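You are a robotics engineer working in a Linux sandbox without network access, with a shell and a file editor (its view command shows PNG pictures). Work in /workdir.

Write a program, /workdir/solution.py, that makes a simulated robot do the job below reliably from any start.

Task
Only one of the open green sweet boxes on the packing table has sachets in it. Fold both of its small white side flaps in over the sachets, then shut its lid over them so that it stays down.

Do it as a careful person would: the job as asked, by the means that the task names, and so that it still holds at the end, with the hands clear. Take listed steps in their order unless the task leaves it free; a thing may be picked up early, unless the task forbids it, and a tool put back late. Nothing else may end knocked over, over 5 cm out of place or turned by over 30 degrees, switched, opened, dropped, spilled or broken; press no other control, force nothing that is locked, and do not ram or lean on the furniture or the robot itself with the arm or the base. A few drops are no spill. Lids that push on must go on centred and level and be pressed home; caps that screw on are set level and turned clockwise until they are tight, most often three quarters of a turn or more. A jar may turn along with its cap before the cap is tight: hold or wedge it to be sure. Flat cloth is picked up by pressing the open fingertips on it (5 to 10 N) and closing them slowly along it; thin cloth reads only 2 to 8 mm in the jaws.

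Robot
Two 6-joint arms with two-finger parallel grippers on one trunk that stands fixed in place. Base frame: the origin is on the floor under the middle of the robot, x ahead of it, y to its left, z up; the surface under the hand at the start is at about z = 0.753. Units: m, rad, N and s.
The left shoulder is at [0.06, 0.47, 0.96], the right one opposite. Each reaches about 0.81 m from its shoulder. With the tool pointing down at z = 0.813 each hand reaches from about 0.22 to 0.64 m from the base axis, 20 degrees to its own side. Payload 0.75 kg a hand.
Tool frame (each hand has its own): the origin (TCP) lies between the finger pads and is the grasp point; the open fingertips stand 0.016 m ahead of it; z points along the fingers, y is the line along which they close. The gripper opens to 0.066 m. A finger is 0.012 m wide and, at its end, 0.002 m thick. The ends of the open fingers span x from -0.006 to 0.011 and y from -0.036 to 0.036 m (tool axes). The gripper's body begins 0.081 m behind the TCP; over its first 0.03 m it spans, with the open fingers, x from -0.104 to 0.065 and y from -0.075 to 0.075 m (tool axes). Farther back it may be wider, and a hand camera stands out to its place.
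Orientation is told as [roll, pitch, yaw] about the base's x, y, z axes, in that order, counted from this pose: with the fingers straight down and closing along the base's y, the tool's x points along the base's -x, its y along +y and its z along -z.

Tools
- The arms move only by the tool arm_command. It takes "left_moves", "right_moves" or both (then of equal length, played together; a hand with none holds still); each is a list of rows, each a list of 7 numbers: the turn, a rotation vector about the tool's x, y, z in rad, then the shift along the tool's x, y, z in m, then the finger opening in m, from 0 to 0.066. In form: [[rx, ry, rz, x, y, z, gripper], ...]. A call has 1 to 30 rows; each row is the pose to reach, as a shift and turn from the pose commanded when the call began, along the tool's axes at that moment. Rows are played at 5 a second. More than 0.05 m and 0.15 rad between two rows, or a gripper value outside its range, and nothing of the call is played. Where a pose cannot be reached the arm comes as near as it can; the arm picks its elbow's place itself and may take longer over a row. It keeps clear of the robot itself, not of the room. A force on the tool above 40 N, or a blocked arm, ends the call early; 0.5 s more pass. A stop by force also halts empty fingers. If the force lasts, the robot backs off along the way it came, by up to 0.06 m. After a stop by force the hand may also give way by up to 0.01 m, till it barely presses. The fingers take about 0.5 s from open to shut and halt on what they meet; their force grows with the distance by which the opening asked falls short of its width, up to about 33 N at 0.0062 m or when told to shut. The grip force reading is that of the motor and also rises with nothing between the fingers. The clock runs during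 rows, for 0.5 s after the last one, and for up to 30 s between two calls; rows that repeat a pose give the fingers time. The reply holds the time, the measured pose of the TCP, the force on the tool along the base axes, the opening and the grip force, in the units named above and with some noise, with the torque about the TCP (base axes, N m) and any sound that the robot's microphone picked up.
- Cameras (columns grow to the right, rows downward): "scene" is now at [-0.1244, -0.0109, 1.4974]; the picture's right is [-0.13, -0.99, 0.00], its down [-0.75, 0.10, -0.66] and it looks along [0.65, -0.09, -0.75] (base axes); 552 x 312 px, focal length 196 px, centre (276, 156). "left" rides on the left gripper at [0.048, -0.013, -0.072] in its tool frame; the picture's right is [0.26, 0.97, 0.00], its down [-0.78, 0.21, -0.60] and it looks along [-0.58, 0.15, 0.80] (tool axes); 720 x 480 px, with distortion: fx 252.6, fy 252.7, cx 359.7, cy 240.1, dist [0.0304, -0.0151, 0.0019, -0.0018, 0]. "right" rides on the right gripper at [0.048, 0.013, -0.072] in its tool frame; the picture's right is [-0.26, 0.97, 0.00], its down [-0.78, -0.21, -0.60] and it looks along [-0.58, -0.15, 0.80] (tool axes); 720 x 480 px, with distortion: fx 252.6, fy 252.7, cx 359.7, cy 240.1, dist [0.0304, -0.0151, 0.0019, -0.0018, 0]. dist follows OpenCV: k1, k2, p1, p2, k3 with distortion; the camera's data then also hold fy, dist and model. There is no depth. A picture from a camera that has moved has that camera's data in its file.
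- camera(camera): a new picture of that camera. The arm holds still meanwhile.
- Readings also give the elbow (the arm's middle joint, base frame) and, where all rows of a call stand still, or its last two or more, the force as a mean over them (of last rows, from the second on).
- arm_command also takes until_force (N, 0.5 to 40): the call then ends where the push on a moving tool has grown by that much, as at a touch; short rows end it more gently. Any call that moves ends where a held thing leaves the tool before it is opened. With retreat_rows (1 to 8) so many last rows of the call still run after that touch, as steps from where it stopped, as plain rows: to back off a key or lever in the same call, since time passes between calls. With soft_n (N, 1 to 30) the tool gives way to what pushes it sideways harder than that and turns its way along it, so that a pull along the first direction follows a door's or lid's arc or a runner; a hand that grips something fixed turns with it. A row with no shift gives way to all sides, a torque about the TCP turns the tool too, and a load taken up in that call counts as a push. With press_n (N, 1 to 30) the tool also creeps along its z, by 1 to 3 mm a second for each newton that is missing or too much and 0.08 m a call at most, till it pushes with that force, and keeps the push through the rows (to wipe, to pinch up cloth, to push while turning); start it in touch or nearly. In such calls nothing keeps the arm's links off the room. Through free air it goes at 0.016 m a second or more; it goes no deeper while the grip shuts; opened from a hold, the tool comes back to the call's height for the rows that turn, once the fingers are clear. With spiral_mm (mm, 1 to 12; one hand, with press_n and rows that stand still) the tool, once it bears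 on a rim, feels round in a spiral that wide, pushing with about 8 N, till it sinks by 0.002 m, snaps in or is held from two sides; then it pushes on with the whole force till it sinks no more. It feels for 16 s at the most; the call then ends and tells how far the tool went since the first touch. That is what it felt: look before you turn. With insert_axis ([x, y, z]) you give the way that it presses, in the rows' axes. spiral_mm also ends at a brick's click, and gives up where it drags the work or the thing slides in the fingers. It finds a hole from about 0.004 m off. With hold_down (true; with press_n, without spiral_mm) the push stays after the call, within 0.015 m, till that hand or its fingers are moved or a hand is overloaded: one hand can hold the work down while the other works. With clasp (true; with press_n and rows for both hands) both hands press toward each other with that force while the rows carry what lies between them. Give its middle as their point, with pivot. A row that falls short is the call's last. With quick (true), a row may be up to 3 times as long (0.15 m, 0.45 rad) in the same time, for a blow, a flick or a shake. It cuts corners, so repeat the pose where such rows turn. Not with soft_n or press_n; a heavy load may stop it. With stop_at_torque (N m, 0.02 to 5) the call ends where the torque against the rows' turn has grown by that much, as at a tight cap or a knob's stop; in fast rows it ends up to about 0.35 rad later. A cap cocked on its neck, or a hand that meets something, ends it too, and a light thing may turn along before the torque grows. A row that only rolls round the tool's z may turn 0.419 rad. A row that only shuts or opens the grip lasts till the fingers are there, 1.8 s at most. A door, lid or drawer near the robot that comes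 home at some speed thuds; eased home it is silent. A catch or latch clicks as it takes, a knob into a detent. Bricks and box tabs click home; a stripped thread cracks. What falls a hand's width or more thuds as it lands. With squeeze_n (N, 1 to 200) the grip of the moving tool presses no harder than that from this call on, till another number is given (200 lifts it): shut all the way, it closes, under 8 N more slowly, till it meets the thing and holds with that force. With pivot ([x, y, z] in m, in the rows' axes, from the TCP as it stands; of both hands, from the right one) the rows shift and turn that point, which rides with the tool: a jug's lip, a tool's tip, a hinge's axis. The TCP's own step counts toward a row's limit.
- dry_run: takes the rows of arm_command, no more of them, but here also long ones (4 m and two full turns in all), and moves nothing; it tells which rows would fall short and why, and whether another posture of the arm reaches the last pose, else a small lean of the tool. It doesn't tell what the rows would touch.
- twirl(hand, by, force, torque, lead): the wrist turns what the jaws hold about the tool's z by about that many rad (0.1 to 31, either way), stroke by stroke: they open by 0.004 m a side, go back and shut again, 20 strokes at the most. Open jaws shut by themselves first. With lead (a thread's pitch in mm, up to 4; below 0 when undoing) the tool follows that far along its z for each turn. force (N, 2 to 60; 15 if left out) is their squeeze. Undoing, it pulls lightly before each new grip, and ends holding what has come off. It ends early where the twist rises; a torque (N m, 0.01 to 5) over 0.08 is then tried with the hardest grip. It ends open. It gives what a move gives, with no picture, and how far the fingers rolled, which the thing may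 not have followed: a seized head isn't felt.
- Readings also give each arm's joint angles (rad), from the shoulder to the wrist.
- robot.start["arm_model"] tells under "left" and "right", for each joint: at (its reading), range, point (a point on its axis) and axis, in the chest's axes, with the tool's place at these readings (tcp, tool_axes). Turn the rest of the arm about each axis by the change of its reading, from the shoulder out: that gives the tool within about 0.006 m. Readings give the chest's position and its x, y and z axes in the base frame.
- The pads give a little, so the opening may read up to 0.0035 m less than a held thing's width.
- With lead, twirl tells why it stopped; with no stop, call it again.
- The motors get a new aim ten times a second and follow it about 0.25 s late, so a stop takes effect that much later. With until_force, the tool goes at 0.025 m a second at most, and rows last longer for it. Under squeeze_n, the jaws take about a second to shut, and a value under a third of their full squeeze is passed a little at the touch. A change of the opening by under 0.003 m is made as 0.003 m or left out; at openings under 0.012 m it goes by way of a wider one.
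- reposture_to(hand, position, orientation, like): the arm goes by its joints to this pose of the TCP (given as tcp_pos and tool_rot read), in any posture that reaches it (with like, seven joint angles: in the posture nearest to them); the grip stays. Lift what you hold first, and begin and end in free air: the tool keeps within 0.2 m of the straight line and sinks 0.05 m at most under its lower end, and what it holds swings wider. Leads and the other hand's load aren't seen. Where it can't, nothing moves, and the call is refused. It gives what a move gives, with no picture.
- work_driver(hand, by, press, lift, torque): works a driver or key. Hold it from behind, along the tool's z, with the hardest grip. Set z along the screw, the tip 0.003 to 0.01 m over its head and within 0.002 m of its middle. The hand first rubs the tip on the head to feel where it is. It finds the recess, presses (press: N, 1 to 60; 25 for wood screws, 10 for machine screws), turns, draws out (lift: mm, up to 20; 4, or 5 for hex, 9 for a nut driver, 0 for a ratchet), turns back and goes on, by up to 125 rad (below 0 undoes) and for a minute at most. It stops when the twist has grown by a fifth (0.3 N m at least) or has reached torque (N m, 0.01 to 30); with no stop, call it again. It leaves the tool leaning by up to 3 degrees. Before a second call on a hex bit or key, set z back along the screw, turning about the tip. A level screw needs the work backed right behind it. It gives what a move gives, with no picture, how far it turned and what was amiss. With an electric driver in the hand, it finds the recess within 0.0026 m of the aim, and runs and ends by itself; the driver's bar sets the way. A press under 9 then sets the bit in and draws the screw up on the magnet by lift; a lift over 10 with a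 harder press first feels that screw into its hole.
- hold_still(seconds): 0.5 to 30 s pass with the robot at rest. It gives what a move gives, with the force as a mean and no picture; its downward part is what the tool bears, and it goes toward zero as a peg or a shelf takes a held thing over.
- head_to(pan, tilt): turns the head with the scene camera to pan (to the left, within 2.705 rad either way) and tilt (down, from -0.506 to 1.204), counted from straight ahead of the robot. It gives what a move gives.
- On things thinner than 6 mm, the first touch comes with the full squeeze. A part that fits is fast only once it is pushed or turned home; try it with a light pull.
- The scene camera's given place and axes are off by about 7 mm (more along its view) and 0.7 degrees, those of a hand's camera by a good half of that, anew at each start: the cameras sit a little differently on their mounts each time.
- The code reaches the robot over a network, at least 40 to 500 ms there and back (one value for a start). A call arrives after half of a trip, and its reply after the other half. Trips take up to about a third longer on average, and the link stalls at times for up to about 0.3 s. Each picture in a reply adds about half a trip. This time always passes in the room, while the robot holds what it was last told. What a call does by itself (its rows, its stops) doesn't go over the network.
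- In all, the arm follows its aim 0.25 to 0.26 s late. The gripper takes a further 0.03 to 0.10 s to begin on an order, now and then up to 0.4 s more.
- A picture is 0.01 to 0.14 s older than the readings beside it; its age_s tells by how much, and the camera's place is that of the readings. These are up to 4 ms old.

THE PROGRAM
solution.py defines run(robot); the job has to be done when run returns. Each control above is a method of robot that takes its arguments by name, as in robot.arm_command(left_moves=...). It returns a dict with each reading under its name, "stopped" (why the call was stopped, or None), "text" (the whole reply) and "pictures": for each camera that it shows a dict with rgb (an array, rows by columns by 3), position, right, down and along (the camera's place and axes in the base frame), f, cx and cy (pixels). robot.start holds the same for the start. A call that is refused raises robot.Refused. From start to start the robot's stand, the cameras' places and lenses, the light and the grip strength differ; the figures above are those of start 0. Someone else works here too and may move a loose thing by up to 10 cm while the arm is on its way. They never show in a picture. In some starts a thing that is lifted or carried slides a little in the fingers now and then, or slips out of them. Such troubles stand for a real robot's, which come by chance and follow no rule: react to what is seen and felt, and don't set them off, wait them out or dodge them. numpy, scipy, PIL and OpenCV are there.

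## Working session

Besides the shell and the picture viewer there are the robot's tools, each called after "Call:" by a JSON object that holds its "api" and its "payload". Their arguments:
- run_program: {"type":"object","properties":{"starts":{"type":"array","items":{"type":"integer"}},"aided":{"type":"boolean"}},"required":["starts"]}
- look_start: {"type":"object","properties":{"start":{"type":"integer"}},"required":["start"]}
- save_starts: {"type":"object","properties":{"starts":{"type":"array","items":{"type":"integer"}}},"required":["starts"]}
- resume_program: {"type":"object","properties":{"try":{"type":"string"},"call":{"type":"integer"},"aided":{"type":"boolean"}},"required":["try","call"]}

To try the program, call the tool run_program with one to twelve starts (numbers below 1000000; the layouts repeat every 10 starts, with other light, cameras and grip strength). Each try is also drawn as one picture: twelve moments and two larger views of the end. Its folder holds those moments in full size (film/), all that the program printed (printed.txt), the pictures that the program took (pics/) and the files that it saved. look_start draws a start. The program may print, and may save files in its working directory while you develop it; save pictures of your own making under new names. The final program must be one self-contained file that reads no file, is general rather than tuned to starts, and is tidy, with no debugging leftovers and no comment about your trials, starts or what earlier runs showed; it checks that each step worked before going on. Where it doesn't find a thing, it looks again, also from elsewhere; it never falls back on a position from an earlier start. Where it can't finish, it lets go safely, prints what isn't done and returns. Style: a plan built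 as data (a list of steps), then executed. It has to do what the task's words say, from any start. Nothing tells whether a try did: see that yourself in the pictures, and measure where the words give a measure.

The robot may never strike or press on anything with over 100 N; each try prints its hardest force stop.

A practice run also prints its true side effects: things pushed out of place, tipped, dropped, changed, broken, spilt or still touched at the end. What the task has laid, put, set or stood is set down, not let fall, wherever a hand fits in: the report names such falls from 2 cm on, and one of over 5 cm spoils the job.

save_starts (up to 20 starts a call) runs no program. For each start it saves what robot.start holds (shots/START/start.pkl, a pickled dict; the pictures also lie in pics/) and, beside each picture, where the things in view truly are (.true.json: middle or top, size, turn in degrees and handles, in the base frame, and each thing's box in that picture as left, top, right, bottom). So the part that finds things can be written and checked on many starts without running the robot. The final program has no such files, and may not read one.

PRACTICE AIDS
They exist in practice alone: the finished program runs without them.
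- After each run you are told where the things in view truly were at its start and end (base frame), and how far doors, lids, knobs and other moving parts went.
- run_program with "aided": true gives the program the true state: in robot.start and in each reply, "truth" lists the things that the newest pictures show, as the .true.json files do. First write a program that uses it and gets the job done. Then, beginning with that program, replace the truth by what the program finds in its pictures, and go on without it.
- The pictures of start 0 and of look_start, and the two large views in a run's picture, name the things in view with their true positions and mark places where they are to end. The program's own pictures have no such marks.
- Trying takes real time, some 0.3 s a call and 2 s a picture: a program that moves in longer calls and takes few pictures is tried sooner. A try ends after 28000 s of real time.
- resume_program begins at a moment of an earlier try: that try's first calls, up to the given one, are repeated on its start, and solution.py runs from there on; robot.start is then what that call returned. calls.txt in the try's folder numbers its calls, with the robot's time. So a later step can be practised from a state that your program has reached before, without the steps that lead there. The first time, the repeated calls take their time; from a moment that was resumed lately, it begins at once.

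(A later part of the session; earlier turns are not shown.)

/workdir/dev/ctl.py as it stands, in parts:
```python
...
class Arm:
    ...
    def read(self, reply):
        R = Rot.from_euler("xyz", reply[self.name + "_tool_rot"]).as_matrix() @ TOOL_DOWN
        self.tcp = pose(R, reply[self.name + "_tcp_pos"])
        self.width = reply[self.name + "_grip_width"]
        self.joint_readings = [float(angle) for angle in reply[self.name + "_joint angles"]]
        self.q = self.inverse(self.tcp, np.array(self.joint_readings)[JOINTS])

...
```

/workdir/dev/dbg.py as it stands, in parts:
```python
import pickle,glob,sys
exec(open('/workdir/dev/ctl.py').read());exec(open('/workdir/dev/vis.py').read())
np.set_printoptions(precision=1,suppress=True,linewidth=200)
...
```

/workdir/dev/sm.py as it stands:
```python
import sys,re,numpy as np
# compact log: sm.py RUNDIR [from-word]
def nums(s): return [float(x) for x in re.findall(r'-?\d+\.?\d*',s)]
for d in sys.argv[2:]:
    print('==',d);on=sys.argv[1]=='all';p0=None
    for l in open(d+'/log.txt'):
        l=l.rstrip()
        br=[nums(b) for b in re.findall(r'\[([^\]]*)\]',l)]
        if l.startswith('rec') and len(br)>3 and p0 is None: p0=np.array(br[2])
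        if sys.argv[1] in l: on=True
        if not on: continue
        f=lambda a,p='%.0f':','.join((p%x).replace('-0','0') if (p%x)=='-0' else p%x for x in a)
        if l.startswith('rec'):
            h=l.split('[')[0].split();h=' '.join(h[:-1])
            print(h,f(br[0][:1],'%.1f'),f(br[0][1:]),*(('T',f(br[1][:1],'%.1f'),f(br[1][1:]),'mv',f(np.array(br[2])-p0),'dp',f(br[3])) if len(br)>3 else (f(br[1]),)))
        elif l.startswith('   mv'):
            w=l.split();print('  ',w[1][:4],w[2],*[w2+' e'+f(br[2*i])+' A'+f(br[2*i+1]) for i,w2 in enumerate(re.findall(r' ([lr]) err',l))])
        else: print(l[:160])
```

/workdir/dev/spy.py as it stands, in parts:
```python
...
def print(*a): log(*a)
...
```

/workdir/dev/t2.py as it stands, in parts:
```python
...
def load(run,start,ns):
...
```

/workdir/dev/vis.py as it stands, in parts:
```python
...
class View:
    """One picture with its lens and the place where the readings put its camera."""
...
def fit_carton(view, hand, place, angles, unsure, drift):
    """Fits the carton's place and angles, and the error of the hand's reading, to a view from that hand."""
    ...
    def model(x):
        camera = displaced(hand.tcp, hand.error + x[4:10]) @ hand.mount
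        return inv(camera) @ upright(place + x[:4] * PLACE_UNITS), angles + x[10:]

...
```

Call:
{"api": "run_program", "payload": {"starts": [22,23,24,25,26,27,28,29], "aided": true}}

```text
start 22: the program ran to its end; ended at 130 s after 56 calls; force stops 0; side effects: none; picture: runs/023_start22/film.png
truly, at the start (base frame, m): left packed box left dust flap middle [0.427, 0.022, 0.832], turned to 60.0 degrees (shut 0.0, open 150.0); left packed box right dust flap middle [0.403, -0.107, 0.832], turned to 60.0 degrees (shut 0.0, open 150.0); left packed box lid middle [0.463, -0.052, 0.876], turned to 88.0 degrees (shut 0.0, open 115.0); left packed box tuck flap middle [0.455, -0.05, 0.936], turned to 62.1 degrees (shut 10.0, open 80.0); right packed box left dust flap middle [0.452, -0.195, 0.821], turned to -0.0 degrees (shut 0.0, open 150.0); right packed box tuck flap middle [0.425, -0.271, 0.813], turned to 10.0 degrees (shut 10.0, open 80.0); right packed box lid middle [0.473, -0.251, 0.823], turned to -0.0 degrees (shut 0.0, open 115.0); packed sweet box middle [0.473, -0.251, 0.789], turned -67.0 degrees; packed sweet box middle [0.412, -0.042, 0.789], turned -101.0 degrees; sweet sachet middle [0.414, -0.042, 0.778], turned -10.0 degrees; sweet sachet middle [0.414, -0.042, 0.773], turned -10.0 degrees; sweet sachet middle [0.414, -0.032, 0.767], turned -10.0 degrees; sweet sachet middle [0.413, -0.022, 0.761], turned -10.0 degrees; tape roll middle [0.542, -0.457, 0.828], turned -161.0 degrees; sweet sachet middle [0.591, -0.3, 0.759], turned 151.0 degrees; tape dispenser middle [0.512, -0.467, 0.802], turned -71.0 degrees
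truly, at the end (base frame, m): left packed box left dust flap middle [0.427, 0.019, 0.821], turned to -0.0 degrees (shut 0.0, open 150.0); left packed box right dust flap middle [0.406, -0.098, 0.821], turned to -0.0 degrees (shut 0.0, open 150.0); left packed box lid middle [0.414, -0.04, 0.823], turned to -0.0 degrees (shut 0.0, open 115.0); right packed box left dust flap middle [0.452, -0.195, 0.821], turned to -0.0 degrees (shut 0.0, open 150.0); right packed box tuck flap middle [0.425, -0.271, 0.813], turned to 10.0 degrees (shut 10.0, open 80.0); right packed box lid middle [0.473, -0.251, 0.823], turned to -0.0 degrees (shut 0.0, open 115.0); left packed box tuck flap middle [0.363, -0.031, 0.813], turned to 9.9 degrees (shut 10.0, open 80.0); packed sweet box middle [0.473, -0.251, 0.789], turned -67.0 degrees; packed sweet box middle [0.414, -0.039, 0.789], turned -100.0 degrees; tuck flap middle [0.459, 0.273, 0.757], turned to -0.3 degrees (shut 0.0, open 90.0); tuck flap middle [0.459, 0.277, 0.757], turned to -0.3 degrees (shut 0.0, open 90.0); tuck flap middle [0.406, 0.322, 0.763], turned to -0.0 degrees (shut 0.0, open 90.0); tuck flap middle [0.421, 0.322, 0.759], turned to 0.0 degrees (shut 0.0, open 90.0); tuck flap middle [0.426, 0.329, 0.762], turned to 0.0 degrees (shut 0.0, open 90.0); lid panel middle [0.459, 0.328, 0.758], turned to 0.8 degrees (shut 0.0, open 90.0); sweet sachet middle [0.551, 0.32, 0.767], turned 40.0 degrees
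truly, parts that move: left packed box left dust flap turns from 0 (shut) to 150 (open) degrees: 60 at the start, -0 to 60 on the way, -0 at the end; left packed box right dust flap turns from 0 (shut) to 150 (open) degrees: 60 at the start, -0 to 60 on the way, -0 at the end; left packed box lid turns from 0 (shut) to 115 (open) degrees: 88 at the start, -0 to 88 on the way, -0 at the end; left packed box tuck flap turns from 10 (shut) to 80 (open) degrees: 62.1 at the start, 2.1 to 62.1 on the way, 9.9 at the end; right packed box left dust flap turns from 0 (shut) to 150 (open) degrees: -0 at the start, -0 to -0 on the way, -0 at the end; right packed box tuck flap turns from 10 (shut) to 80 (open) degrees: 10 at the start, 10 to 10 on the way, 10 at the end; right packed box lid turns from 0 (shut) to 115 (open) degrees: -0 at the start, -0 to -0 on the way, -0 at the end; tuck flap turns from 0 (shut) to 90 (open) degrees: -0.3 at the start, -0.3 to -0.3 on the way, -0.3 at the end

start 23: the program ran to its end; ended at 121 s after 53 calls; force stops 0; side effects: none; picture: runs/023_start23/film.png
truly, at the start (base frame, m): left packed box left dust flap middle [0.43, 0.055, 0.823], turned to 60.0 degrees (shut 0.0, open 150.0); left packed box right dust flap middle [0.404, -0.074, 0.823], turned to 60.0 degrees (shut 0.0, open 150.0); left packed box lid middle [0.465, -0.019, 0.867], turned to 88.0 degrees (shut 0.0, open 115.0); left packed box tuck flap middle [0.457, -0.018, 0.926], turned to 62.1 degrees (shut 10.0, open 80.0); right packed box left dust flap middle [0.452, -0.163, 0.812], turned to -0.0 degrees (shut 0.0, open 150.0); right packed box tuck flap middle [0.425, -0.238, 0.803], turned to 10.0 degrees (shut 10.0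, open 80.0); right packed box lid middle [0.473, -0.219, 0.813], turned to -0.0 degrees (shut 0.0, open 115.0); packed sweet box middle [0.414, -0.009, 0.779], turned -101.0 degrees; sweet sachet middle [0.416, -0.01, 0.769], turned -11.0 degrees; packed sweet box middle [0.472, -0.219, 0.779], turned -68.0 degrees; sweet sachet middle [0.416, -0.01, 0.763], turned -11.0 degrees; sweet sachet middle [0.416, 0.0, 0.757], turned -11.0 degrees; sweet sachet middle [0.415, 0.01, 0.752], turned -11.0 degrees; sweet sachet middle [0.59, -0.269, 0.75], turned 151.0 degrees; tuck flap middle [0.412, 0.355, 0.754], turned to -0.0 degrees (shut 0.0, open 90.0); tuck flap middle [0.464, 0.305, 0.747], turned to -0.3 degrees (shut 0.0, open 90.0)
truly, at the end (base frame, m): left packed box left dust flap middle [0.431, 0.051, 0.812], turned to 0.0 degrees (shut 0.0, open 150.0); left packed box right dust flap middle [0.408, -0.065, 0.812], turned to -0.0 degrees (shut 0.0, open 150.0); left packed box lid middle [0.417, -0.006, 0.813], turned to -0.0 degrees (shut 0.0, open 115.0); right packed box left dust flap middle [0.452, -0.163, 0.812], turned to -0.0 degrees (shut 0.0, open 150.0); right packed box tuck flap middle [0.425, -0.238, 0.803], turned to 10.0 degrees (shut 10.0, open 80.0); right packed box lid middle [0.473, -0.219, 0.813], turned to -0.0 degrees (shut 0.0, open 115.0); left packed box tuck flap middle [0.367, 0.004, 0.803], turned to 10.0 degrees (shut 10.0, open 80.0); packed sweet box middle [0.472, -0.219, 0.779], turned -68.0 degrees; packed sweet box middle [0.417, -0.006, 0.779], turned -101.0 degrees; tuck flap middle [0.464, 0.305, 0.747], turned to -0.3 degrees (shut 0.0, open 90.0); tuck flap middle [0.465, 0.309, 0.748], turned to -0.3 degrees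 (shut 0.0, open 90.0); tuck flap middle [0.412, 0.355, 0.754], turned to -0.0 degrees (shut 0.0, open 90.0); tuck flap middle [0.427, 0.354, 0.75], turned to 0.0 degrees (shut 0.0, open 90.0); tuck flap middle [0.432, 0.362, 0.752], turned to 0.0 degrees (shut 0.0, open 90.0); lid panel middle [0.465, 0.36, 0.749], turned to 0.8 degrees (shut 0.0, open 90.0); sweet sachet middle [0.557, 0.351, 0.757], turned 40.0 degrees
truly, parts that move: left packed box left dust flap turns from 0 (shut) to 150 (open) degrees: 60 at the start, -0 to 60 on the way, 0 at the end; left packed box right dust flap turns from 0 (shut) to 150 (open) degrees: 60 at the start, -0 to 60 on the way, -0 at the end; left packed box lid turns from 0 (shut) to 115 (open) degrees: 88 at the start, -0 to 88 on the way, -0 at the end; left packed box tuck flap turns from 10 (shut) to 80 (open) degrees: 62.1 at the start, 3.8 to 62.1 on the way, 10 at the end; right packed box left dust flap turns from 0 (shut) to 150 (open) degrees: -0 at the start, -0 to -0 on the way, -0 at the end; right packed box tuck flap turns from 10 (shut) to 80 (open) degrees: 10 at the start, 10 to 10 on the way, 10 at the end; right packed box lid turns from 0 (shut) to 115 (open) degrees: -0 at the start, -0 to -0 on the way, -0 at the end; tuck flap turns from 0 (shut) to 90 (open) degrees: -0 at the start, -0 to -0 on the way, -0 at the end

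start 24: the program ran to its end; ended at 127 s after 53 calls; force stops 0; side effects: none; picture: runs/023_start24/film.png
truly, at the start (base frame, m): left packed box left dust flap middle [0.398, 0.125, 0.827], turned to 60.0 degrees (shut 0.0, open 150.0); left packed box right dust flap middle [0.378, -0.005, 0.827], turned to 60.0 degrees (shut 0.0, open 150.0); left packed box lid middle [0.437, 0.053, 0.871], turned to 88.0 degrees (shut 0.0, open 115.0); left packed box tuck flap middle [0.429, 0.054, 0.93], turned to 62.1 degrees (shut 10.0, open 80.0); right packed box left dust flap middle [0.431, -0.091, 0.816], turned to -0.0 degrees (shut 0.0, open 150.0); right packed box lid middle [0.454, -0.146, 0.817], turned to -0.0 degrees (shut 0.0, open 115.0); right packed box tuck flap middle [0.407, -0.168, 0.807], turned to 10.0 degrees (shut 10.0, open 80.0); packed sweet box middle [0.385, 0.06, 0.783], turned -98.0 degrees; sweet sachet middle [0.388, 0.06, 0.773], turned -8.0 degrees; sweet sachet middle [0.388, 0.06, 0.767], turned -8.0 degrees; packed sweet box middle [0.454, -0.146, 0.783], turned -65.0 degrees; sweet sachet middle [0.387, 0.07, 0.761], turned -8.0 degrees; sweet sachet middle [0.386, 0.08, 0.756], turned -8.0 degrees; sweet sachet middle [0.615, -0.072, 0.759], turned -45.0 degrees; sweet sachet middle [0.574, -0.191, 0.754], turned 154.0 degrees; sweet sachet middle [0.62, 0.018, 0.771], turned -61.0 degrees
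truly, at the end (base frame, m): left packed box left dust flap middle [0.4, 0.119, 0.816], turned to -0.0 degrees (shut 0.0, open 150.0); left packed box right dust flap middle [0.384, 0.001, 0.816], turned to -0.0 degrees (shut 0.0, open 150.0); left packed box lid middle [0.39, 0.061, 0.817], turned to -0.0 degrees (shut 0.0, open 115.0); right packed box left dust flap middle [0.431, -0.091, 0.816], turned to -0.0 degrees (shut 0.0, open 150.0); right packed box tuck flap middle [0.407, -0.168, 0.807], turned to 10.0 degrees (shut 10.0, open 80.0); right packed box lid middle [0.454, -0.146, 0.817], turned to -0.0 degrees (shut 0.0, open 115.0); left packed box tuck flap middle [0.339, 0.067, 0.807], turned to 9.9 degrees (shut 10.0, open 80.0); packed sweet box middle [0.454, -0.146, 0.783], turned -65.0 degrees; packed sweet box middle [0.389, 0.061, 0.783], turned -98.0 degrees; tuck flap middle [0.42, 0.377, 0.751], turned to -0.3 degrees (shut 0.0, open 90.0); tuck flap middle [0.42, 0.381, 0.752], turned to -0.3 degrees (shut 0.0, open 90.0); tuck flap middle [0.365, 0.424, 0.758], turned to -0.0 degrees (shut 0.0, open 90.0); tuck flap middle [0.38, 0.424, 0.754], turned to 0.0 degrees (shut 0.0, open 90.0); tuck flap middle [0.384, 0.432, 0.756], turned to 0.0 degrees (shut 0.0, open 90.0); lid panel middle [0.417, 0.432, 0.753], turned to 0.8 degrees (shut 0.0, open 90.0); sweet sachet middle [0.51, 0.427, 0.761], turned 42.0 degrees
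truly, parts that move: left packed box left dust flap turns from 0 (shut) to 150 (open) degrees: 60 at the start, -0 to 60 on the way, -0 at the end; left packed box right dust flap turns from 0 (shut) to 150 (open) degrees: 60 at the start, -0 to 60 on the way, -0 at the end; left packed box lid turns from 0 (shut) to 115 (open) degrees: 88 at the start, -0 to 88 on the way, -0 at the end; left packed box tuck flap turns from 10 (shut) to 80 (open) degrees: 62.1 at the start, 2.8 to 62.1 on the way, 9.9 at the end; right packed box left dust flap turns from 0 (shut) to 150 (open) degrees: -0 at the start, -0 to -0 on the way, -0 at the end; right packed box lid turns from 0 (shut) to 115 (open) degrees: -0 at the start, -0 to -0 on the way, -0 at the end; right packed box tuck flap turns from 10 (shut) to 80 (open) degrees: 10 at the start, 10 to 10 on the way, 10 at the end; tuck flap turns from 0 (shut) to 90 (open) degrees: -0.3 at the start, -0.3 to -0.3 on the way, -0.3 at the end

start 25: the program ran to its end; ended at 126 s after 54 calls; force stops 0; side effects: none; picture: runs/023_start25/film.png
truly, at the start (base frame, m): left packed box left dust flap middle [0.384, 0.045, 0.829], turned to 60.0 degrees (shut 0.0, open 150.0); left packed box right dust flap middle [0.35, -0.082, 0.829], turned to 60.0 degrees (shut 0.0, open 150.0); left packed box lid middle [0.414, -0.031, 0.873], turned to 88.0 degrees (shut 0.0, open 115.0); left packed box tuck flap middle [0.407, -0.029, 0.932], turned to 62.1 degrees (shut 10.0, open 80.0); right packed box left dust flap middle [0.393, -0.174, 0.818], turned to -0.0 degrees (shut 0.0, open 150.0); right packed box lid middle [0.41, -0.231, 0.819], turned to -0.0 degrees (shut 0.0, open 115.0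); right packed box tuck flap middle [0.361, -0.247, 0.809], turned to 10.0 degrees (shut 10.0, open 80.0); packed sweet box middle [0.364, -0.018, 0.785], turned -105.0 degrees; sweet sachet middle [0.367, -0.019, 0.775], turned -15.0 degrees; packed sweet box middle [0.409, -0.231, 0.785], turned -71.0 degrees; sweet sachet middle [0.367, -0.019, 0.769], turned -15.0 degrees; sweet sachet middle [0.367, -0.009, 0.763], turned -15.0 degrees; sweet sachet middle [0.367, 0.001, 0.757], turned -15.0 degrees; tuck flap middle [0.434, 0.293, 0.753], turned to -0.3 degrees (shut 0.0, open 90.0); tuck flap middle [0.435, 0.297, 0.754], turned to -0.3 degrees (shut 0.0, open 90.0); tuck flap middle [0.385, 0.346, 0.759], turned to -0.0 degrees (shut 0.0, open 90.0)
truly, at the end (base frame, m): left packed box left dust flap middle [0.382, 0.037, 0.818], turned to -0.0 degrees (shut 0.0, open 150.0); left packed box right dust flap middle [0.354, -0.078, 0.818], turned to -0.0 degrees (shut 0.0, open 150.0); left packed box lid middle [0.366, -0.02, 0.819], turned to -0.0 degrees (shut 0.0, open 115.0); right packed box left dust flap middle [0.393, -0.174, 0.818], turned to -0.0 degrees (shut 0.0, open 150.0); right packed box tuck flap middle [0.361, -0.247, 0.809], turned to 10.0 degrees (shut 10.0, open 80.0); right packed box lid middle [0.41, -0.231, 0.819], turned to -0.0 degrees (shut 0.0, open 115.0); left packed box tuck flap middle [0.316, -0.007, 0.809], turned to 10.0 degrees (shut 10.0, open 80.0); packed sweet box middle [0.409, -0.231, 0.785], turned -71.0 degrees; packed sweet box middle [0.365, -0.02, 0.785], turned -104.0 degrees; tuck flap middle [0.434, 0.293, 0.753], turned to -0.3 degrees (shut 0.0, open 90.0); tuck flap middle [0.435, 0.297, 0.754],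 turned to -0.3 degrees (shut 0.0, open 90.0); tuck flap middle [0.385, 0.346, 0.759], turned to -0.0 degrees (shut 0.0, open 90.0); tuck flap middle [0.4, 0.344, 0.756], turned to 0.0 degrees (shut 0.0, open 90.0); tuck flap middle [0.405, 0.351, 0.758], turned to 0.0 degrees (shut 0.0, open 90.0); lid panel middle [0.438, 0.348, 0.755], turned to 0.8 degrees (shut 0.0, open 90.0); sweet sachet middle [0.529, 0.333, 0.763], turned 36.0 degrees
truly, parts that move: left packed box left dust flap turns from 0 (shut) to 150 (open) degrees: 60 at the start, -0 to 60 on the way, -0 at the end; left packed box right dust flap turns from 0 (shut) to 150 (open) degrees: 60 at the start, -0 to 60 on the way, -0 at the end; left packed box lid turns from 0 (shut) to 115 (open) degrees: 88 at the start, -0 to 88 on the way, -0 at the end; left packed box tuck flap turns from 10 (shut) to 80 (open) degrees: 62.1 at the start, 2.9 to 62.1 on the way, 10 at the end; right packed box left dust flap turns from 0 (shut) to 150 (open) degrees: -0 at the start, -0 to -0 on the way, -0 at the end; right packed box lid turns from 0 (shut) to 115 (open) degrees: -0 at the start, -0 to -0 on the way, -0 at the end; right packed box tuck flap turns from 10 (shut) to 80 (open) degrees: 10 at the start, 10 to 10 on the way, 10 at the end; tuck flap turns from 0 (shut) to 90 (open) degrees: -0.3 at the start, -0.3 to -0.3 on the way, -0.3 at the end

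start 26: the program ran to its end; ended at 136 s after 52 calls; force stops 0; side effects: none; picture: runs/023_start26/film.png
truly, at the start (base frame, m): left packed box left dust flap middle [0.42, 0.092, 0.835], turned to 60.0 degrees (shut 0.0, open 150.0); left packed box right dust flap middle [0.396, -0.037, 0.835], turned to 60.0 degrees (shut 0.0, open 150.0); left packed box lid middle [0.456, 0.018, 0.879], turned to 88.0 degrees (shut 0.0, open 115.0); right packed box left dust flap middle [0.445, -0.125, 0.824], turned to -0.0 degrees (shut 0.0, open 150.0); right packed box tuck flap middle [0.419, -0.201, 0.816], turned to 10.0 degrees (shut 10.0, open 80.0); right packed box lid middle [0.466, -0.181, 0.825], turned to -0.0 degrees (shut 0.0, open 115.0); packed sweet box middle [0.466, -0.181, 0.792], turned -67.0 degrees; packed sweet box middle [0.405, 0.028, 0.792], turned -101.0 degrees; sweet sachet middle [0.407, 0.027, 0.781], turned -10.0 degrees; sweet sachet middle [0.407, 0.027, 0.775], turned -10.0 degrees; sweet sachet middle [0.407, 0.037, 0.77], turned -10.0 degrees; sweet sachet middle [0.406, 0.047, 0.764], turned -10.0 degrees; tape roll middle [0.535, -0.387, 0.831], turned -161.0 degrees; sweet sachet middle [0.585, -0.23, 0.762], turned 151.0 degrees; tuck flap middle [0.451, 0.343, 0.759], turned to -0.3 degrees (shut 0.0, open 90.0); tuck flap middle [0.398, 0.392, 0.766], turned to -0.0 degrees (shut 0.0, open 90.0)
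truly, at the end (base frame, m): left packed box left dust flap middle [0.421, 0.086, 0.824], turned to -0.0 degrees (shut 0.0, open 150.0); left packed box right dust flap middle [0.398, -0.031, 0.824], turned to -0.0 degrees (shut 0.0, open 150.0); left packed box lid middle [0.407, 0.028, 0.825], turned to -0.0 degrees (shut 0.0, open 115.0); right packed box left dust flap middle [0.445, -0.125, 0.824], turned to -0.0 degrees (shut 0.0, open 150.0); right packed box tuck flap middle [0.419, -0.201, 0.816], turned to 10.0 degrees (shut 10.0, open 80.0); right packed box lid middle [0.466, -0.181, 0.825], turned to -0.0 degrees (shut 0.0, open 115.0); left packed box tuck flap middle [0.356, 0.037, 0.816], turned to 10.0 degrees (shut 10.0, open 80.0); packed sweet box middle [0.466, -0.181, 0.792], turned -67.0 degrees; packed sweet box middle [0.407, 0.028, 0.792], turned -101.0 degrees; tuck flap middle [0.451, 0.343, 0.759], turned to -0.3 degrees (shut 0.0, open 90.0); tuck flap middle [0.451, 0.347, 0.76], turned to -0.3 degrees (shut 0.0, open 90.0); tuck flap middle [0.398, 0.392, 0.766], turned to -0.0 degrees (shut 0.0, open 90.0); tuck flap middle [0.413, 0.391, 0.762], turned to 0.0 degrees (shut 0.0, open 90.0); tuck flap middle [0.417, 0.399, 0.764], turned to 0.0 degrees (shut 0.0, open 90.0); lid panel middle [0.449, 0.394, 0.76], turned to 0.4 degrees (shut 0.0, open 90.0); lid panel middle [0.45, 0.398, 0.761], turned to 0.8 degrees (shut 0.0, open 90.0)
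truly, parts that move: left packed box left dust flap turns from 0 (shut) to 150 (open) degrees: 60 at the start, -0 to 60 on the way, -0 at the end; left packed box right dust flap turns from 0 (shut) to 150 (open) degrees: 60 at the start, -0 to 60 on the way, -0 at the end; left packed box lid turns from 0 (shut) to 115 (open) degrees: 88 at the start, -0 to 88 on the way, -0 at the end; right packed box left dust flap turns from 0 (shut) to 150 (open) degrees: -0 at the start, -0 to -0 on the way, -0 at the end; right packed box tuck flap turns from 10 (shut) to 80 (open) degrees: 10 at the start, 10 to 10 on the way, 10 at the end; right packed box lid turns from 0 (shut) to 115 (open) degrees: -0 at the start, -0 to -0 on the way, -0 at the end; tuck flap turns from 0 (shut) to 90 (open) degrees: -0.3 at the start, -0.3 to -0.3 on the way, -0.3 at the end; tuck flap turns from 0 (shut) to 90 (open) degrees: -0 at the start, -0 to -0 on the way, -0 at the end

start 27: the program ran to its end; ended at 114 s after 55 calls; force stops 0; side effects: none; picture: runs/023_start27/film.png
truly, at the start (base frame, m): left packed box left dust flap middle [0.395, 0.047, 0.817], turned to 60.0 degrees (shut 0.0, open 150.0); left packed box right dust flap middle [0.37, -0.082, 0.817], turned to 60.0 degrees (shut 0.0, open 150.0); left packed box lid middle [0.431, -0.026, 0.861], turned to 88.0 degrees (shut 0.0, open 115.0); left packed box tuck flap middle [0.423, -0.025, 0.92], turned to 62.1 degrees (shut 10.0, open 80.0); right packed box left dust flap middle [0.419, -0.17, 0.806], turned to -0.0 degrees (shut 0.0, open 150.0); right packed box tuck flap middle [0.393, -0.246, 0.797], turned to 10.0 degrees (shut 10.0, open 80.0); right packed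 box lid middle [0.44, -0.226, 0.807], turned to -0.0 degrees (shut 0.0, open 115.0); packed sweet box middle [0.38, -0.017, 0.773], turned -101.0 degrees; sweet sachet middle [0.382, -0.017, 0.763], turned -11.0 degrees; packed sweet box middle [0.44, -0.226, 0.773], turned -67.0 degrees; sweet sachet middle [0.382, -0.017, 0.757], turned -11.0 degrees; sweet sachet middle [0.382, -0.007, 0.751], turned -11.0 degrees; sweet sachet middle [0.381, 0.003, 0.746], turned -11.0 degrees; tuck flap middle [0.427, 0.298, 0.741], turned to -0.3 degrees (shut 0.0, open 90.0); tuck flap middle [0.428, 0.302, 0.742], turned to -0.3 degrees (shut 0.0, open 90.0); tuck flap middle [0.374, 0.347, 0.748], turned to -0.0 degrees (shut 0.0, open 90.0)
truly, at the end (base frame, m): left packed box left dust flap middle [0.395, 0.043, 0.806], turned to -0.0 degrees (shut 0.0, open 150.0); left packed box right dust flap middle [0.376, -0.074, 0.806], turned to -0.0 degrees (shut 0.0, open 150.0); left packed box lid middle [0.383, -0.015, 0.807], turned to -0.0 degrees (shut 0.0, open 115.0); right packed box left dust flap middle [0.419, -0.17, 0.806], turned to -0.0 degrees (shut 0.0, open 150.0); right packed box tuck flap middle [0.393, -0.246, 0.797], turned to 10.0 degrees (shut 10.0, open 80.0); right packed box lid middle [0.44, -0.226, 0.807], turned to -0.0 degrees (shut 0.0, open 115.0); left packed box tuck flap middle [0.332, -0.007, 0.797], turned to 10.0 degrees (shut 10.0, open 80.0); packed sweet box middle [0.44, -0.226, 0.773], turned -67.0 degrees; packed sweet box middle [0.383, -0.015, 0.773], turned -99.0 degrees; tuck flap middle [0.427, 0.298, 0.741], turned to -0.3 degrees (shut 0.0, open 90.0); tuck flap middle [0.428, 0.302, 0.742], turned to -0.3 degrees (shut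 0.0, open 90.0); tuck flap middle [0.374, 0.347, 0.748], turned to -0.0 degrees (shut 0.0, open 90.0); tuck flap middle [0.389, 0.347, 0.744], turned to 0.0 degrees (shut 0.0, open 90.0); tuck flap middle [0.394, 0.354, 0.746], turned to 0.0 degrees (shut 0.0, open 90.0); lid panel middle [0.427, 0.353, 0.743], turned to 0.8 degrees (shut 0.0, open 90.0); sweet sachet middle [0.519, 0.345, 0.751], turned 40.0 degrees
truly, parts that move: left packed box left dust flap turns from 0 (shut) to 150 (open) degrees: 60 at the start, -0 to 60 on the way, -0 at the end; left packed box right dust flap turns from 0 (shut) to 150 (open) degrees: 60 at the start, -0 to 60 on the way, -0 at the end; left packed box lid turns from 0 (shut) to 115 (open) degrees: 88 at the start, -0 to 88 on the way, -0 at the end; left packed box tuck flap turns from 10 (shut) to 80 (open) degrees: 62.1 at the start, 0.5 to 62.1 on the way, 10 at the end; right packed box left dust flap turns from 0 (shut) to 150 (open) degrees: -0 at the start, -0 to -0 on the way, -0 at the end; right packed box tuck flap turns from 10 (shut) to 80 (open) degrees: 10 at the start, 10 to 10 on the way, 10 at the end; right packed box lid turns from 0 (shut) to 115 (open) degrees: -0 at the start, -0 to -0 on the way, -0 at the end; tuck flap turns from 0 (shut) to 90 (open) degrees: -0.3 at the start, -0.3 to -0.3 on the way, -0.3 at the end

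start 28: the program ran to its end; ended at 136 s after 55 calls; force stops 0; side effects: none; picture: runs/023_start28/film.png
truly, at the start (base frame, m): left packed box left dust flap middle [0.414, 0.103, 0.834], turned to 60.0 degrees (shut 0.0, open 150.0); left packed box right dust flap middle [0.387, -0.026, 0.834], turned to 60.0 degrees (shut 0.0, open 150.0); left packed box lid middle [0.449, 0.028, 0.878], turned to 88.0 degrees (shut 0.0, open 115.0); left packed box tuck flap middle [0.441, 0.03, 0.937], turned to 62.1 degrees (shut 10.0, open 80.0); right packed box left dust flap middle [0.435, -0.115, 0.823], turned to -0.0 degrees (shut 0.0, open 150.0); right packed box tuck flap middle [0.407, -0.19, 0.815], turned to 10.0 degrees (shut 10.0, open 80.0); packed sweet box middle [0.398, 0.039, 0.791], turned -102.0 degrees; sweet sachet middle [0.4, 0.039, 0.78], turned -12.0 degrees; sweet sachet middle [0.4, 0.059, 0.763], turned -12.0 degrees; sweet sachet middle [0.4, 0.049, 0.769], turned -12.0 degrees; sweet sachet middle [0.4, 0.039, 0.774], turned -12.0 degrees; tuck flap middle [0.451, 0.353, 0.758], turned to -0.3 degrees (shut 0.0, open 90.0); tuck flap middle [0.452, 0.357, 0.759], turned to -0.3 degrees (shut 0.0, open 90.0); right packed box lid middle [0.455, -0.171, 0.824], turned to -0.0 degrees (shut 0.0, open 115.0); tuck flap middle [0.4, 0.403, 0.765], turned to -0.0 degrees (shut 0.0, open 90.0); tuck flap middle [0.415, 0.402, 0.761], turned to 0.0 degrees (shut 0.0, open 90.0)
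truly, at the end (base frame, m): left packed box left dust flap middle [0.414, 0.098, 0.823], turned to -0.0 degrees (shut 0.0, open 150.0); left packed box right dust flap middle [0.388, -0.018, 0.823], turned to -0.0 degrees (shut 0.0, open 150.0); left packed box lid middle [0.399, 0.04, 0.824], turned to -0.0 degrees (shut 0.0, open 115.0); right packed box left dust flap middle [0.435, -0.115, 0.823], turned to -0.0 degrees (shut 0.0, open 150.0); right packed box tuck flap middle [0.407, -0.19, 0.815], turned to 10.0 degrees (shut 10.0, open 80.0); right packed box lid middle [0.455, -0.171, 0.824], turned to -0.0 degrees (shut 0.0, open 115.0); left packed box tuck flap middle [0.348, 0.051, 0.815], turned to 9.9 degrees (shut 10.0, open 80.0); packed sweet box middle [0.454, -0.171, 0.791], turned -68.0 degrees; packed sweet box middle [0.398, 0.04, 0.791], turned -103.0 degrees; tuck flap middle [0.451, 0.353, 0.758], turned to -0.3 degrees (shut 0.0, open 90.0); tuck flap middle [0.452, 0.357, 0.759], turned to -0.3 degrees (shut 0.0, open 90.0); tuck flap middle [0.4, 0.403, 0.765], turned to -0.0 degrees (shut 0.0, open 90.0); tuck flap middle [0.415, 0.402, 0.761], turned to 0.0 degrees (shut 0.0, open 90.0); tuck flap middle [0.419, 0.41, 0.763], turned to 0.0 degrees (shut 0.0, open 90.0); lid panel middle [0.452, 0.408, 0.76], turned to 0.8 degrees (shut 0.0, open 90.0); sweet sachet middle [0.545, 0.398, 0.768], turned 39.0 degrees
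truly, parts that move: left packed box left dust flap turns from 0 (shut) to 150 (open) degrees: 60 at the start, -0 to 60 on the way, -0 at the end; left packed box right dust flap turns from 0 (shut) to 150 (open) degrees: 60 at the start, -0 to 60 on the way, -0 at the end; left packed box lid turns from 0 (shut) to 115 (open) degrees: 88 at the start, -0 to 88 on the way, -0 at the end; left packed box tuck flap turns from 10 (shut) to 80 (open) degrees: 62.1 at the start, 3.7 to 62.1 on the way, 9.9 at the end; right packed box left dust flap turns from 0 (shut) to 150 (open) degrees: -0 at the start, -0 to -0 on the way, -0 at the end; right packed box tuck flap turns from 10 (shut) to 80 (open) degrees: 10 at the start, 10 to 10 on the way, 10 at the end; tuck flap turns from 0 (shut) to 90 (open) degrees: -0.3 at the start, -0.3 to -0.3 on the way, -0.3 at the end; tuck flap turns from 0 (shut) to 90 (open) degrees: -0.3 at the start, -0.3 to -0.3 on the way, -0.3 at the end

start 29: the program ran to its end; ended at 127 s after 54 calls; force stops 0; side effects: none; picture: runs/023_start29/film.png
truly, at the start (base frame, m): left packed box left dust flap middle [0.381, 0.059, 0.835], turned to 60.0 degrees (shut 0.0, open 150.0); left packed box right dust flap middle [0.354, -0.069, 0.835], turned to 60.0 degrees (shut 0.0, open 150.0); left packed box lid middle [0.416, -0.015, 0.879], turned to 88.0 degrees (shut 0.0, open 115.0); left packed box tuck flap middle [0.408, -0.013, 0.939], turned to 62.1 degrees (shut 10.0, open 80.0); right packed box left dust flap middle [0.402, -0.158, 0.824], turned to -0.0 degrees (shut 0.0, open 150.0); right packed box lid middle [0.422, -0.214, 0.826], turned to -0.0 degrees (shut 0.0, open 115.0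); right packed box tuck flap middle [0.374, -0.233, 0.816], turned to 10.0 degrees (shut 10.0, open 80.0); packed sweet box middle [0.365, -0.004, 0.792], turned -102.0 degrees; sweet sachet middle [0.367, -0.005, 0.781], turned -12.0 degrees; packed sweet box middle [0.421, -0.214, 0.792], turned -68.0 degrees; sweet sachet middle [0.367, 0.005, 0.77], turned -12.0 degrees; sweet sachet middle [0.367, -0.005, 0.776], turned -12.0 degrees; sweet sachet middle [0.366, 0.015, 0.764], turned -12.0 degrees; tuck flap middle [0.417, 0.31, 0.76], turned to -0.3 degrees (shut 0.0, open 90.0); tuck flap middle [0.418, 0.314, 0.76], turned to -0.3 degrees (shut 0.0, open 90.0); tuck flap middle [0.366, 0.36, 0.766], turned to -0.0 degrees (shut 0.0, open 90.0)
truly, at the end (base frame, m): left packed box left dust flap middle [0.377, 0.054, 0.824], turned to -0.0 degrees (shut 0.0, open 150.0); left packed box right dust flap middle [0.353, -0.062, 0.824], turned to -0.0 degrees (shut 0.0, open 150.0); left packed box lid middle [0.363, -0.004, 0.826], turned to -0.0 degrees (shut 0.0, open 115.0); right packed box left dust flap middle [0.402, -0.158, 0.824], turned to -0.0 degrees (shut 0.0, open 150.0); right packed box tuck flap middle [0.374, -0.233, 0.816], turned to 10.0 degrees (shut 10.0, open 80.0); right packed box lid middle [0.422, -0.214, 0.826], turned to -0.0 degrees (shut 0.0, open 115.0); left packed box tuck flap middle [0.312, 0.007, 0.816], turned to 9.9 degrees (shut 10.0, open 80.0); packed sweet box middle [0.421, -0.214, 0.792], turned -68.0 degrees; packed sweet box middle [0.362, -0.004, 0.792], turned -102.0 degrees; tuck flap middle [0.417, 0.31, 0.76], turned to -0.3 degrees (shut 0.0, open 90.0); tuck flap middle [0.418, 0.314, 0.76], turned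 to -0.3 degrees (shut 0.0, open 90.0); tuck flap middle [0.366, 0.36, 0.766], turned to -0.0 degrees (shut 0.0, open 90.0); tuck flap middle [0.381, 0.359, 0.762], turned to 0.0 degrees (shut 0.0, open 90.0); tuck flap middle [0.385, 0.367, 0.765], turned to 0.0 degrees (shut 0.0, open 90.0); lid panel middle [0.418, 0.365, 0.761], turned to 0.8 degrees (shut 0.0, open 90.0); sweet sachet middle [0.51, 0.355, 0.77], turned 39.0 degrees
truly, parts that move: left packed box left dust flap turns from 0 (shut) to 150 (open) degrees: 60 at the start, -0 to 60 on the way, -0 at the end; left packed box right dust flap turns from 0 (shut) to 150 (open) degrees: 60 at the start, -0 to 60 on the way, -0 at the end; left packed box lid turns from 0 (shut) to 115 (open) degrees: 88 at the start, -0 to 88 on the way, -0 at the end; left packed box tuck flap turns from 10 (shut) to 80 (open) degrees: 62.1 at the start, 2 to 62.1 on the way, 9.9 at the end; right packed box left dust flap turns from 0 (shut) to 150 (open) degrees: -0 at the start, -0 to -0 on the way, -0 at the end; right packed box lid turns from 0 (shut) to 115 (open) degrees: -0 at the start, -0 to -0 on the way, -0 at the end; right packed box tuck flap turns from 10 (shut) to 80 (open) degrees: 10 at the start, 10 to 10 on the way, 10 at the end; tuck flap turns from 0 (shut) to 90 (open) degrees: -0.3 at the start, -0.3 to -0.3 on the way, -0.3 at the end
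```

```bash
cd /workdir && cp solution.py dev/good_023.py
for d in runs/023_start*; do python3 dev/sm.py all $d | grep -e '^rec' -e '==' -e ':' | grep -v -e heard -e '^done' | awk '{ if ($1 ~ /^rec/) { n=split($0,a," "); s=""; for(i=1;i<=n;i++){ if(a[i] ~ /^e0/) {s=a[i-2] a[i] ":" a[i+1] "/" a[i+4]} } printf "%s ", s } else printf "\n%s ", $0 }'; done; echo
```

```text
== runs/023_start22 le0.88:88.1/88.0 re0.85:88.1/88.0 le0.91:88.4/88.0 re0.86:87.9/88.0 le0.86:87.5/88.0 re0.81:87.5/88.0 re0.82:30.8/31.0 le0.71:30.8/31.0 le0.74:30.7/31.0 re0.82:29.0/29.2 re0.85:18.4/18.3 re0.86:9.6/9.3 re0.86:9.6/9.2 re0.85:9.0/8.6 le0.77:0.4/-0.0 re0.80:0.6/-0.0 
== runs/023_start23 le0.86:87.9/88.0 re0.85:87.4/88.0 le0.88:88.1/88.0 re0.85:87.8/88.0 le0.84:86.7/88.0 re0.81:92.2/88.0 re0.82:29.8/30.0 le0.76:29.5/30.0 le0.73:29.5/30.0 re0.84:28.6/28.8 re0.84:15.8/15.8 re0.84:8.5/8.0 re0.76:0.2/-0.0 le0.74:-2.3/-0.0 re0.77:-0.6/-0.0 
== runs/023_start24 le0.89:88.3/88.0 re0.89:88.3/88.0 le0.88:88.5/88.0 re0.88:87.9/88.0 le0.86:87.2/88.0 re0.83:92.0/88.0 re0.84:30.1/30.3 le0.78:30.4/30.3 le0.73:30.3/30.3 re0.86:28.3/28.4 re0.87:17.1/16.9 re0.88:8.7/8.1 re0.87:7.4/6.9 le0.77:0.5/-0.0 re0.82:0.6/-0.0 
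== runs/023_start25 le0.88:88.2/88.0 re0.85:88.4/88.0 le0.89:88.3/88.0 re0.84:87.7/88.0 le0.88:87.1/88.0 re0.78:87.3/88.0 re0.80:30.9/31.1 le0.75:30.6/31.1 le0.74:30.8/31.1 re0.81:29.1/29.4 re0.83:17.1/17.2 re0.83:9.1/8.8 re0.83:8.5/8.3 re0.72:-0.5/-0.0 le0.75:-3.3/-0.0 re0.74:-2.2/-0.0 
== runs/023_start26 le0.87:88.2/88.0 re0.87:87.7/88.0 le0.90:88.2/88.0 re0.84:87.8/88.0 le0.86:87.1/88.0 re0.79:92.2/88.0 re0.82:27.1/27.3 le0.74:27.1/27.3 le0.74:26.8/27.3 re0.83:28.3/28.3 re0.85:16.2/16.1 re0.85:8.6/8.1 re0.79:0.6/-0.0 le0.56:-3.2/-0.0 le0.76:0.2/-0.0 re0.79:0.6/-0.0 
== runs/023_start27 le0.89:88.4/88.0 re0.87:88.1/88.0 le0.89:88.1/88.0 re0.85:88.0/88.0 le0.88:87.1/88.0 re0.83:88.4/88.0 re0.82:31.1/31.3 le0.79:31.2/31.3 le0.76:31.1/31.3 re0.84:29.6/29.7 re0.86:17.8/17.6 re0.87:9.6/9.1 re0.87:9.4/9.0 re0.79:0.5/-0.0 le0.77:-0.9/-0.0 re0.79:-0.6/-0.0 
== runs/023_start28 le0.84:88.3/88.0 re0.86:87.9/88.0 le0.86:87.9/88.0 re0.85:87.8/88.0 le0.82:86.8/88.0 re0.81:87.3/88.0 re0.83:29.8/30.0 le0.73:29.7/30.0 le0.68:29.4/30.0 re0.83:28.7/28.9 re0.85:16.4/16.4 re0.86:9.0/8.7 re0.87:9.0/8.6 re0.79:0.5/-0.0 le0.72:-2.4/-0.0 re0.79:0.5/-0.0 
== runs/023_start29 le0.89:87.7/88.0 re0.92:88.3/88.0 le0.87:88.0/88.0 re0.86:88.2/88.0 le0.86:87.2/88.0 re0.83:91.7/88.0 re0.85:28.3/28.4 le0.78:28.0/28.4 le0.72:28.3/28.4 re0.86:28.4/28.5 re0.88:16.9/16.6 re0.89:8.9/8.6 re0.90:8.7/8.4 re0.87:8.5/7.9 le0.79:0.4/-0.0 re0.83:0.6/-0.0 
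```

View /workdir/runs/023_start22/film.png

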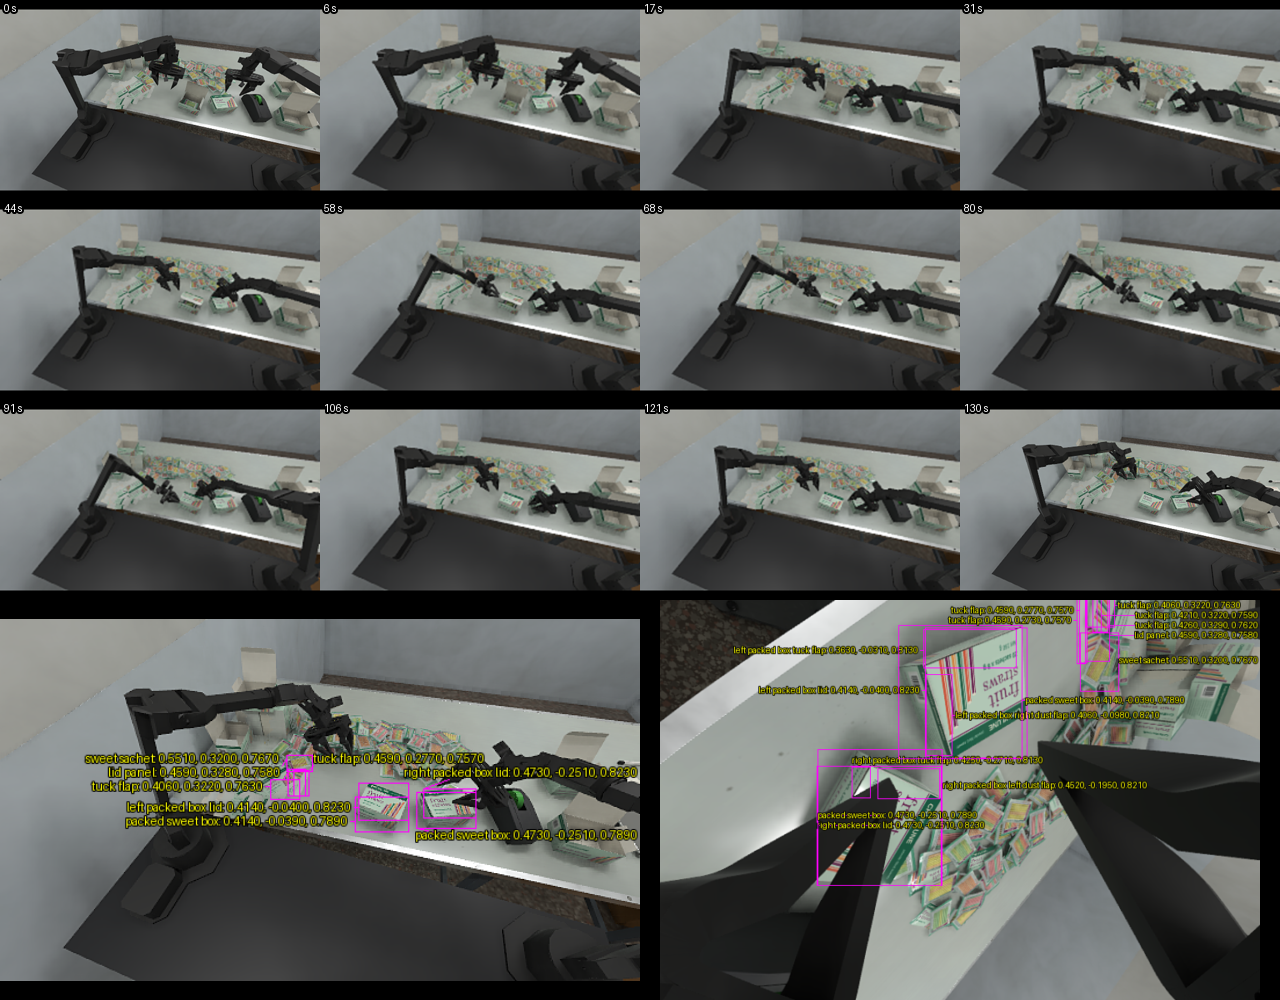

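```bash
cd /workdir && cat dev/t6.py; nproc; ls runs/023_start26 | head -60 | tr '\n' ' '
```

```text
from t2 import *
import time,types
obs,_=pickle.load(open('/tmp/obs.pkl','rb'))
mode=sys.argv[1];rng=np.random.default_rng(1)
def tipin(T,err,place): return apply(inv(upright(place))@displaced(T,err),[0,0,.016])*1e3
res=[]
for o in obs:
    if o['start']==0: continue
    B=o['B'];pl=np.r_[B[:3,3],np.arctan2(B[1,0],B[0,0])];ang=o['ang'].copy();uns=();dr=4
    H=types.SimpleNamespace(tcp=o['T'],mount=o['m'],error=o['x']+rng.normal(size=6)*[1.5,1.5,1.5,.7,.7,.7])
    dp=rng.normal(size=4)*[3,3,1,1.5]
    if mode=='first':
        if o['n']>1: continue
        H.error=np.zeros(6);a=rng.uniform(0,6.3);dp=np.r_[38*np.cos(a),38*np.sin(a),rng.normal()*7,rng.normal()*3];dr=22
    if mode=='moved':
        if o['n'] not in(3,4,7,8,11,12): continue
        a=rng.uniform(0,6.3);r=rng.uniform(15,100);dp=np.r_[r*np.cos(a),r*np.sin(a),0,rng.normal()*8];dr=rng.choice([4,22])
    if mode=='ang':
        if o['n'] in(3,4): ang[2:]=0;uns=(2,3)
        elif o['n'] in(7,8): ang[2:]=60;uns=(2,3)
        elif o['n'] in(11,12,14): ang[0]=rng.choice([0,32,88]);uns=(0,)
        elif o['n'] in(18,19): ang[:2]=rng.choice([8,32]),0;uns=(0,1)
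        else: continue
    t=time.time();f=fit_carton(o['v'],H,pl+dp*PLACE_UNITS,ang,uns,dr);t=time.time()-t
    e=np.linalg.norm(tipin(o['T'],f.error,f.place)-tipin(o['T'],o['x'],pl));da=f.angles-o['ang']
    ok=e<3 and (np.abs(da)<[2,15,6,6]).all();res.append((ok,f.edges,f.colours,t,f.sachets))
    if not ok and(mode!='moved' or f.edges>.5): print(o['start'],o['n'],'dp',dp,'tip err %.1f'%e,f.angles,o['ang'],'%.2f %.2f'%(f.edges,f.colours))
r=np.array(res);g=r[r[:,0]>0];print(mode,len(g),'of',len(r),'min edges %.2f colours %.2f t %.1f sach %.2f'%(g[:,1].min(),g[:,2].min(),r[:,3].mean(),g[:,4].min()))
2
calls.txt film film.png fit_001_22.pkl fit_002_22.pkl fit_003_4.pkl fit_004_4.pkl fit_005_4.pkl fit_006_4.pkl fit_007_4.pkl fit_008_4.pkl fit_009_4.pkl fit_010_4.pkl fit_011_4.pkl fit_012_4.pkl fit_013_4.pkl fit_014_22.pkl fit_014_4.pkl fit_015_4.pkl log.txt o001.jpg o002.jpg o003.jpg o004.jpg o005.jpg o006.jpg o007.jpg o008.jpg o009.jpg o010.jpg o011.jpg o012.jpg o013.jpg o014.jpg o015.jpg pics printed.txt rec_000.pkl rec_001.pkl rec_002.pkl rec_003.pkl rec_004.pkl rec_005.pkl rec_006.pkl rec_007.pkl rec_008.pkl rec_009.pkl rec_010.pkl rec_011.pkl rec_012.pkl rec_013.pkl rec_014.pkl rec_015.pkl solution.py start.pkl 
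```

```bash
cd /workdir && cat > dev/t7.py <<'E'
import sys,glob,pickle,types,re
src=open('/workdir/dev/ctl.py').read()+open('/workdir/dev/vis.py').read()
if sys.argv[1]=='clamp': src=src.replace("PLACE_UNITS), angles + x[10:]","PLACE_UNITS), np.maximum(angles + x[10:], [-0.5,-15,-2,-2])")
exec(src)
np.set_printoptions(precision=1,suppress=True,linewidth=200)
for d in sorted(glob.glob('/workdir/runs/023*')):
    out=[]
    for f in sorted(glob.glob(d+'/fit_*_4.pkl'))[-3:]:
        free,name,tcp,mount,error,place,angles,unsure,drift=pickle.load(open(f,'rb'))
        r=pickle.load(open(d+'/rec_%s.pkl'%f.split('_')[-2],'rb'))[1]
        v=View(r['pictures'][name]);v.free=np.unpackbits(free).reshape(v.free.shape).astype(np.float32)
        s=fit_carton(v,types.SimpleNamespace(tcp=tcp,mount=mount,error=error),place,angles,unsure,drift)
        out.append('%s e%.2f %.1f'%(name[0],s.edges,s.angles[0]))
    print(d[-2:],*out,sep=' | ')
E
(OMP_NUM_THREADS=1 python3 dev/t7.py plain > /tmp/a.txt &  OMP_NUM_THREADS=1 python3 dev/t7.py clamp > /tmp/b.txt; wait); paste /tmp/a.txt /tmp/b.txt
```

```text
22 | r e0.85 9.0 | l e0.77 0.4 | r e0.80 0.6	22 | r e0.85 9.0 | l e0.77 0.4 | r e0.80 0.6
23 | r e0.76 0.2 | l e0.74 -2.3 | r e0.77 -0.6	23 | r e0.77 0.4 | l e0.73 -0.3 | r e0.77 -0.5
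24 | r e0.87 7.4 | l e0.77 0.5 | r e0.82 0.6	24 | r e0.87 7.4 | l e0.75 -0.5 | r e0.82 0.6
25 | r e0.72 -0.5 | l e0.75 -3.3 | r e0.74 -2.2	25 | r e0.73 0.0 | l e0.77 0.4 | r e0.75 0.4
26 | r e0.79 0.6 | l e0.56 -3.2 | r e0.79 0.6	26 | r e0.79 0.6 | l e0.55 2.0 | r e0.79 0.6
27 | r e0.79 0.5 | l e0.77 -0.9 | r e0.79 -0.6	27 | r e0.79 0.5 | l e0.78 0.5 | r e0.79 -0.5
28 | r e0.79 0.5 | l e0.72 -2.4 | r e0.79 0.5	28 | r e0.79 0.5 | l e0.72 -0.5 | r e0.79 0.5
29 | r e0.87 8.5 | l e0.79 0.4 | r e0.83 0.6	29 | r e0.87 8.5 | l e0.79 0.4 | r e0.83 0.6
```

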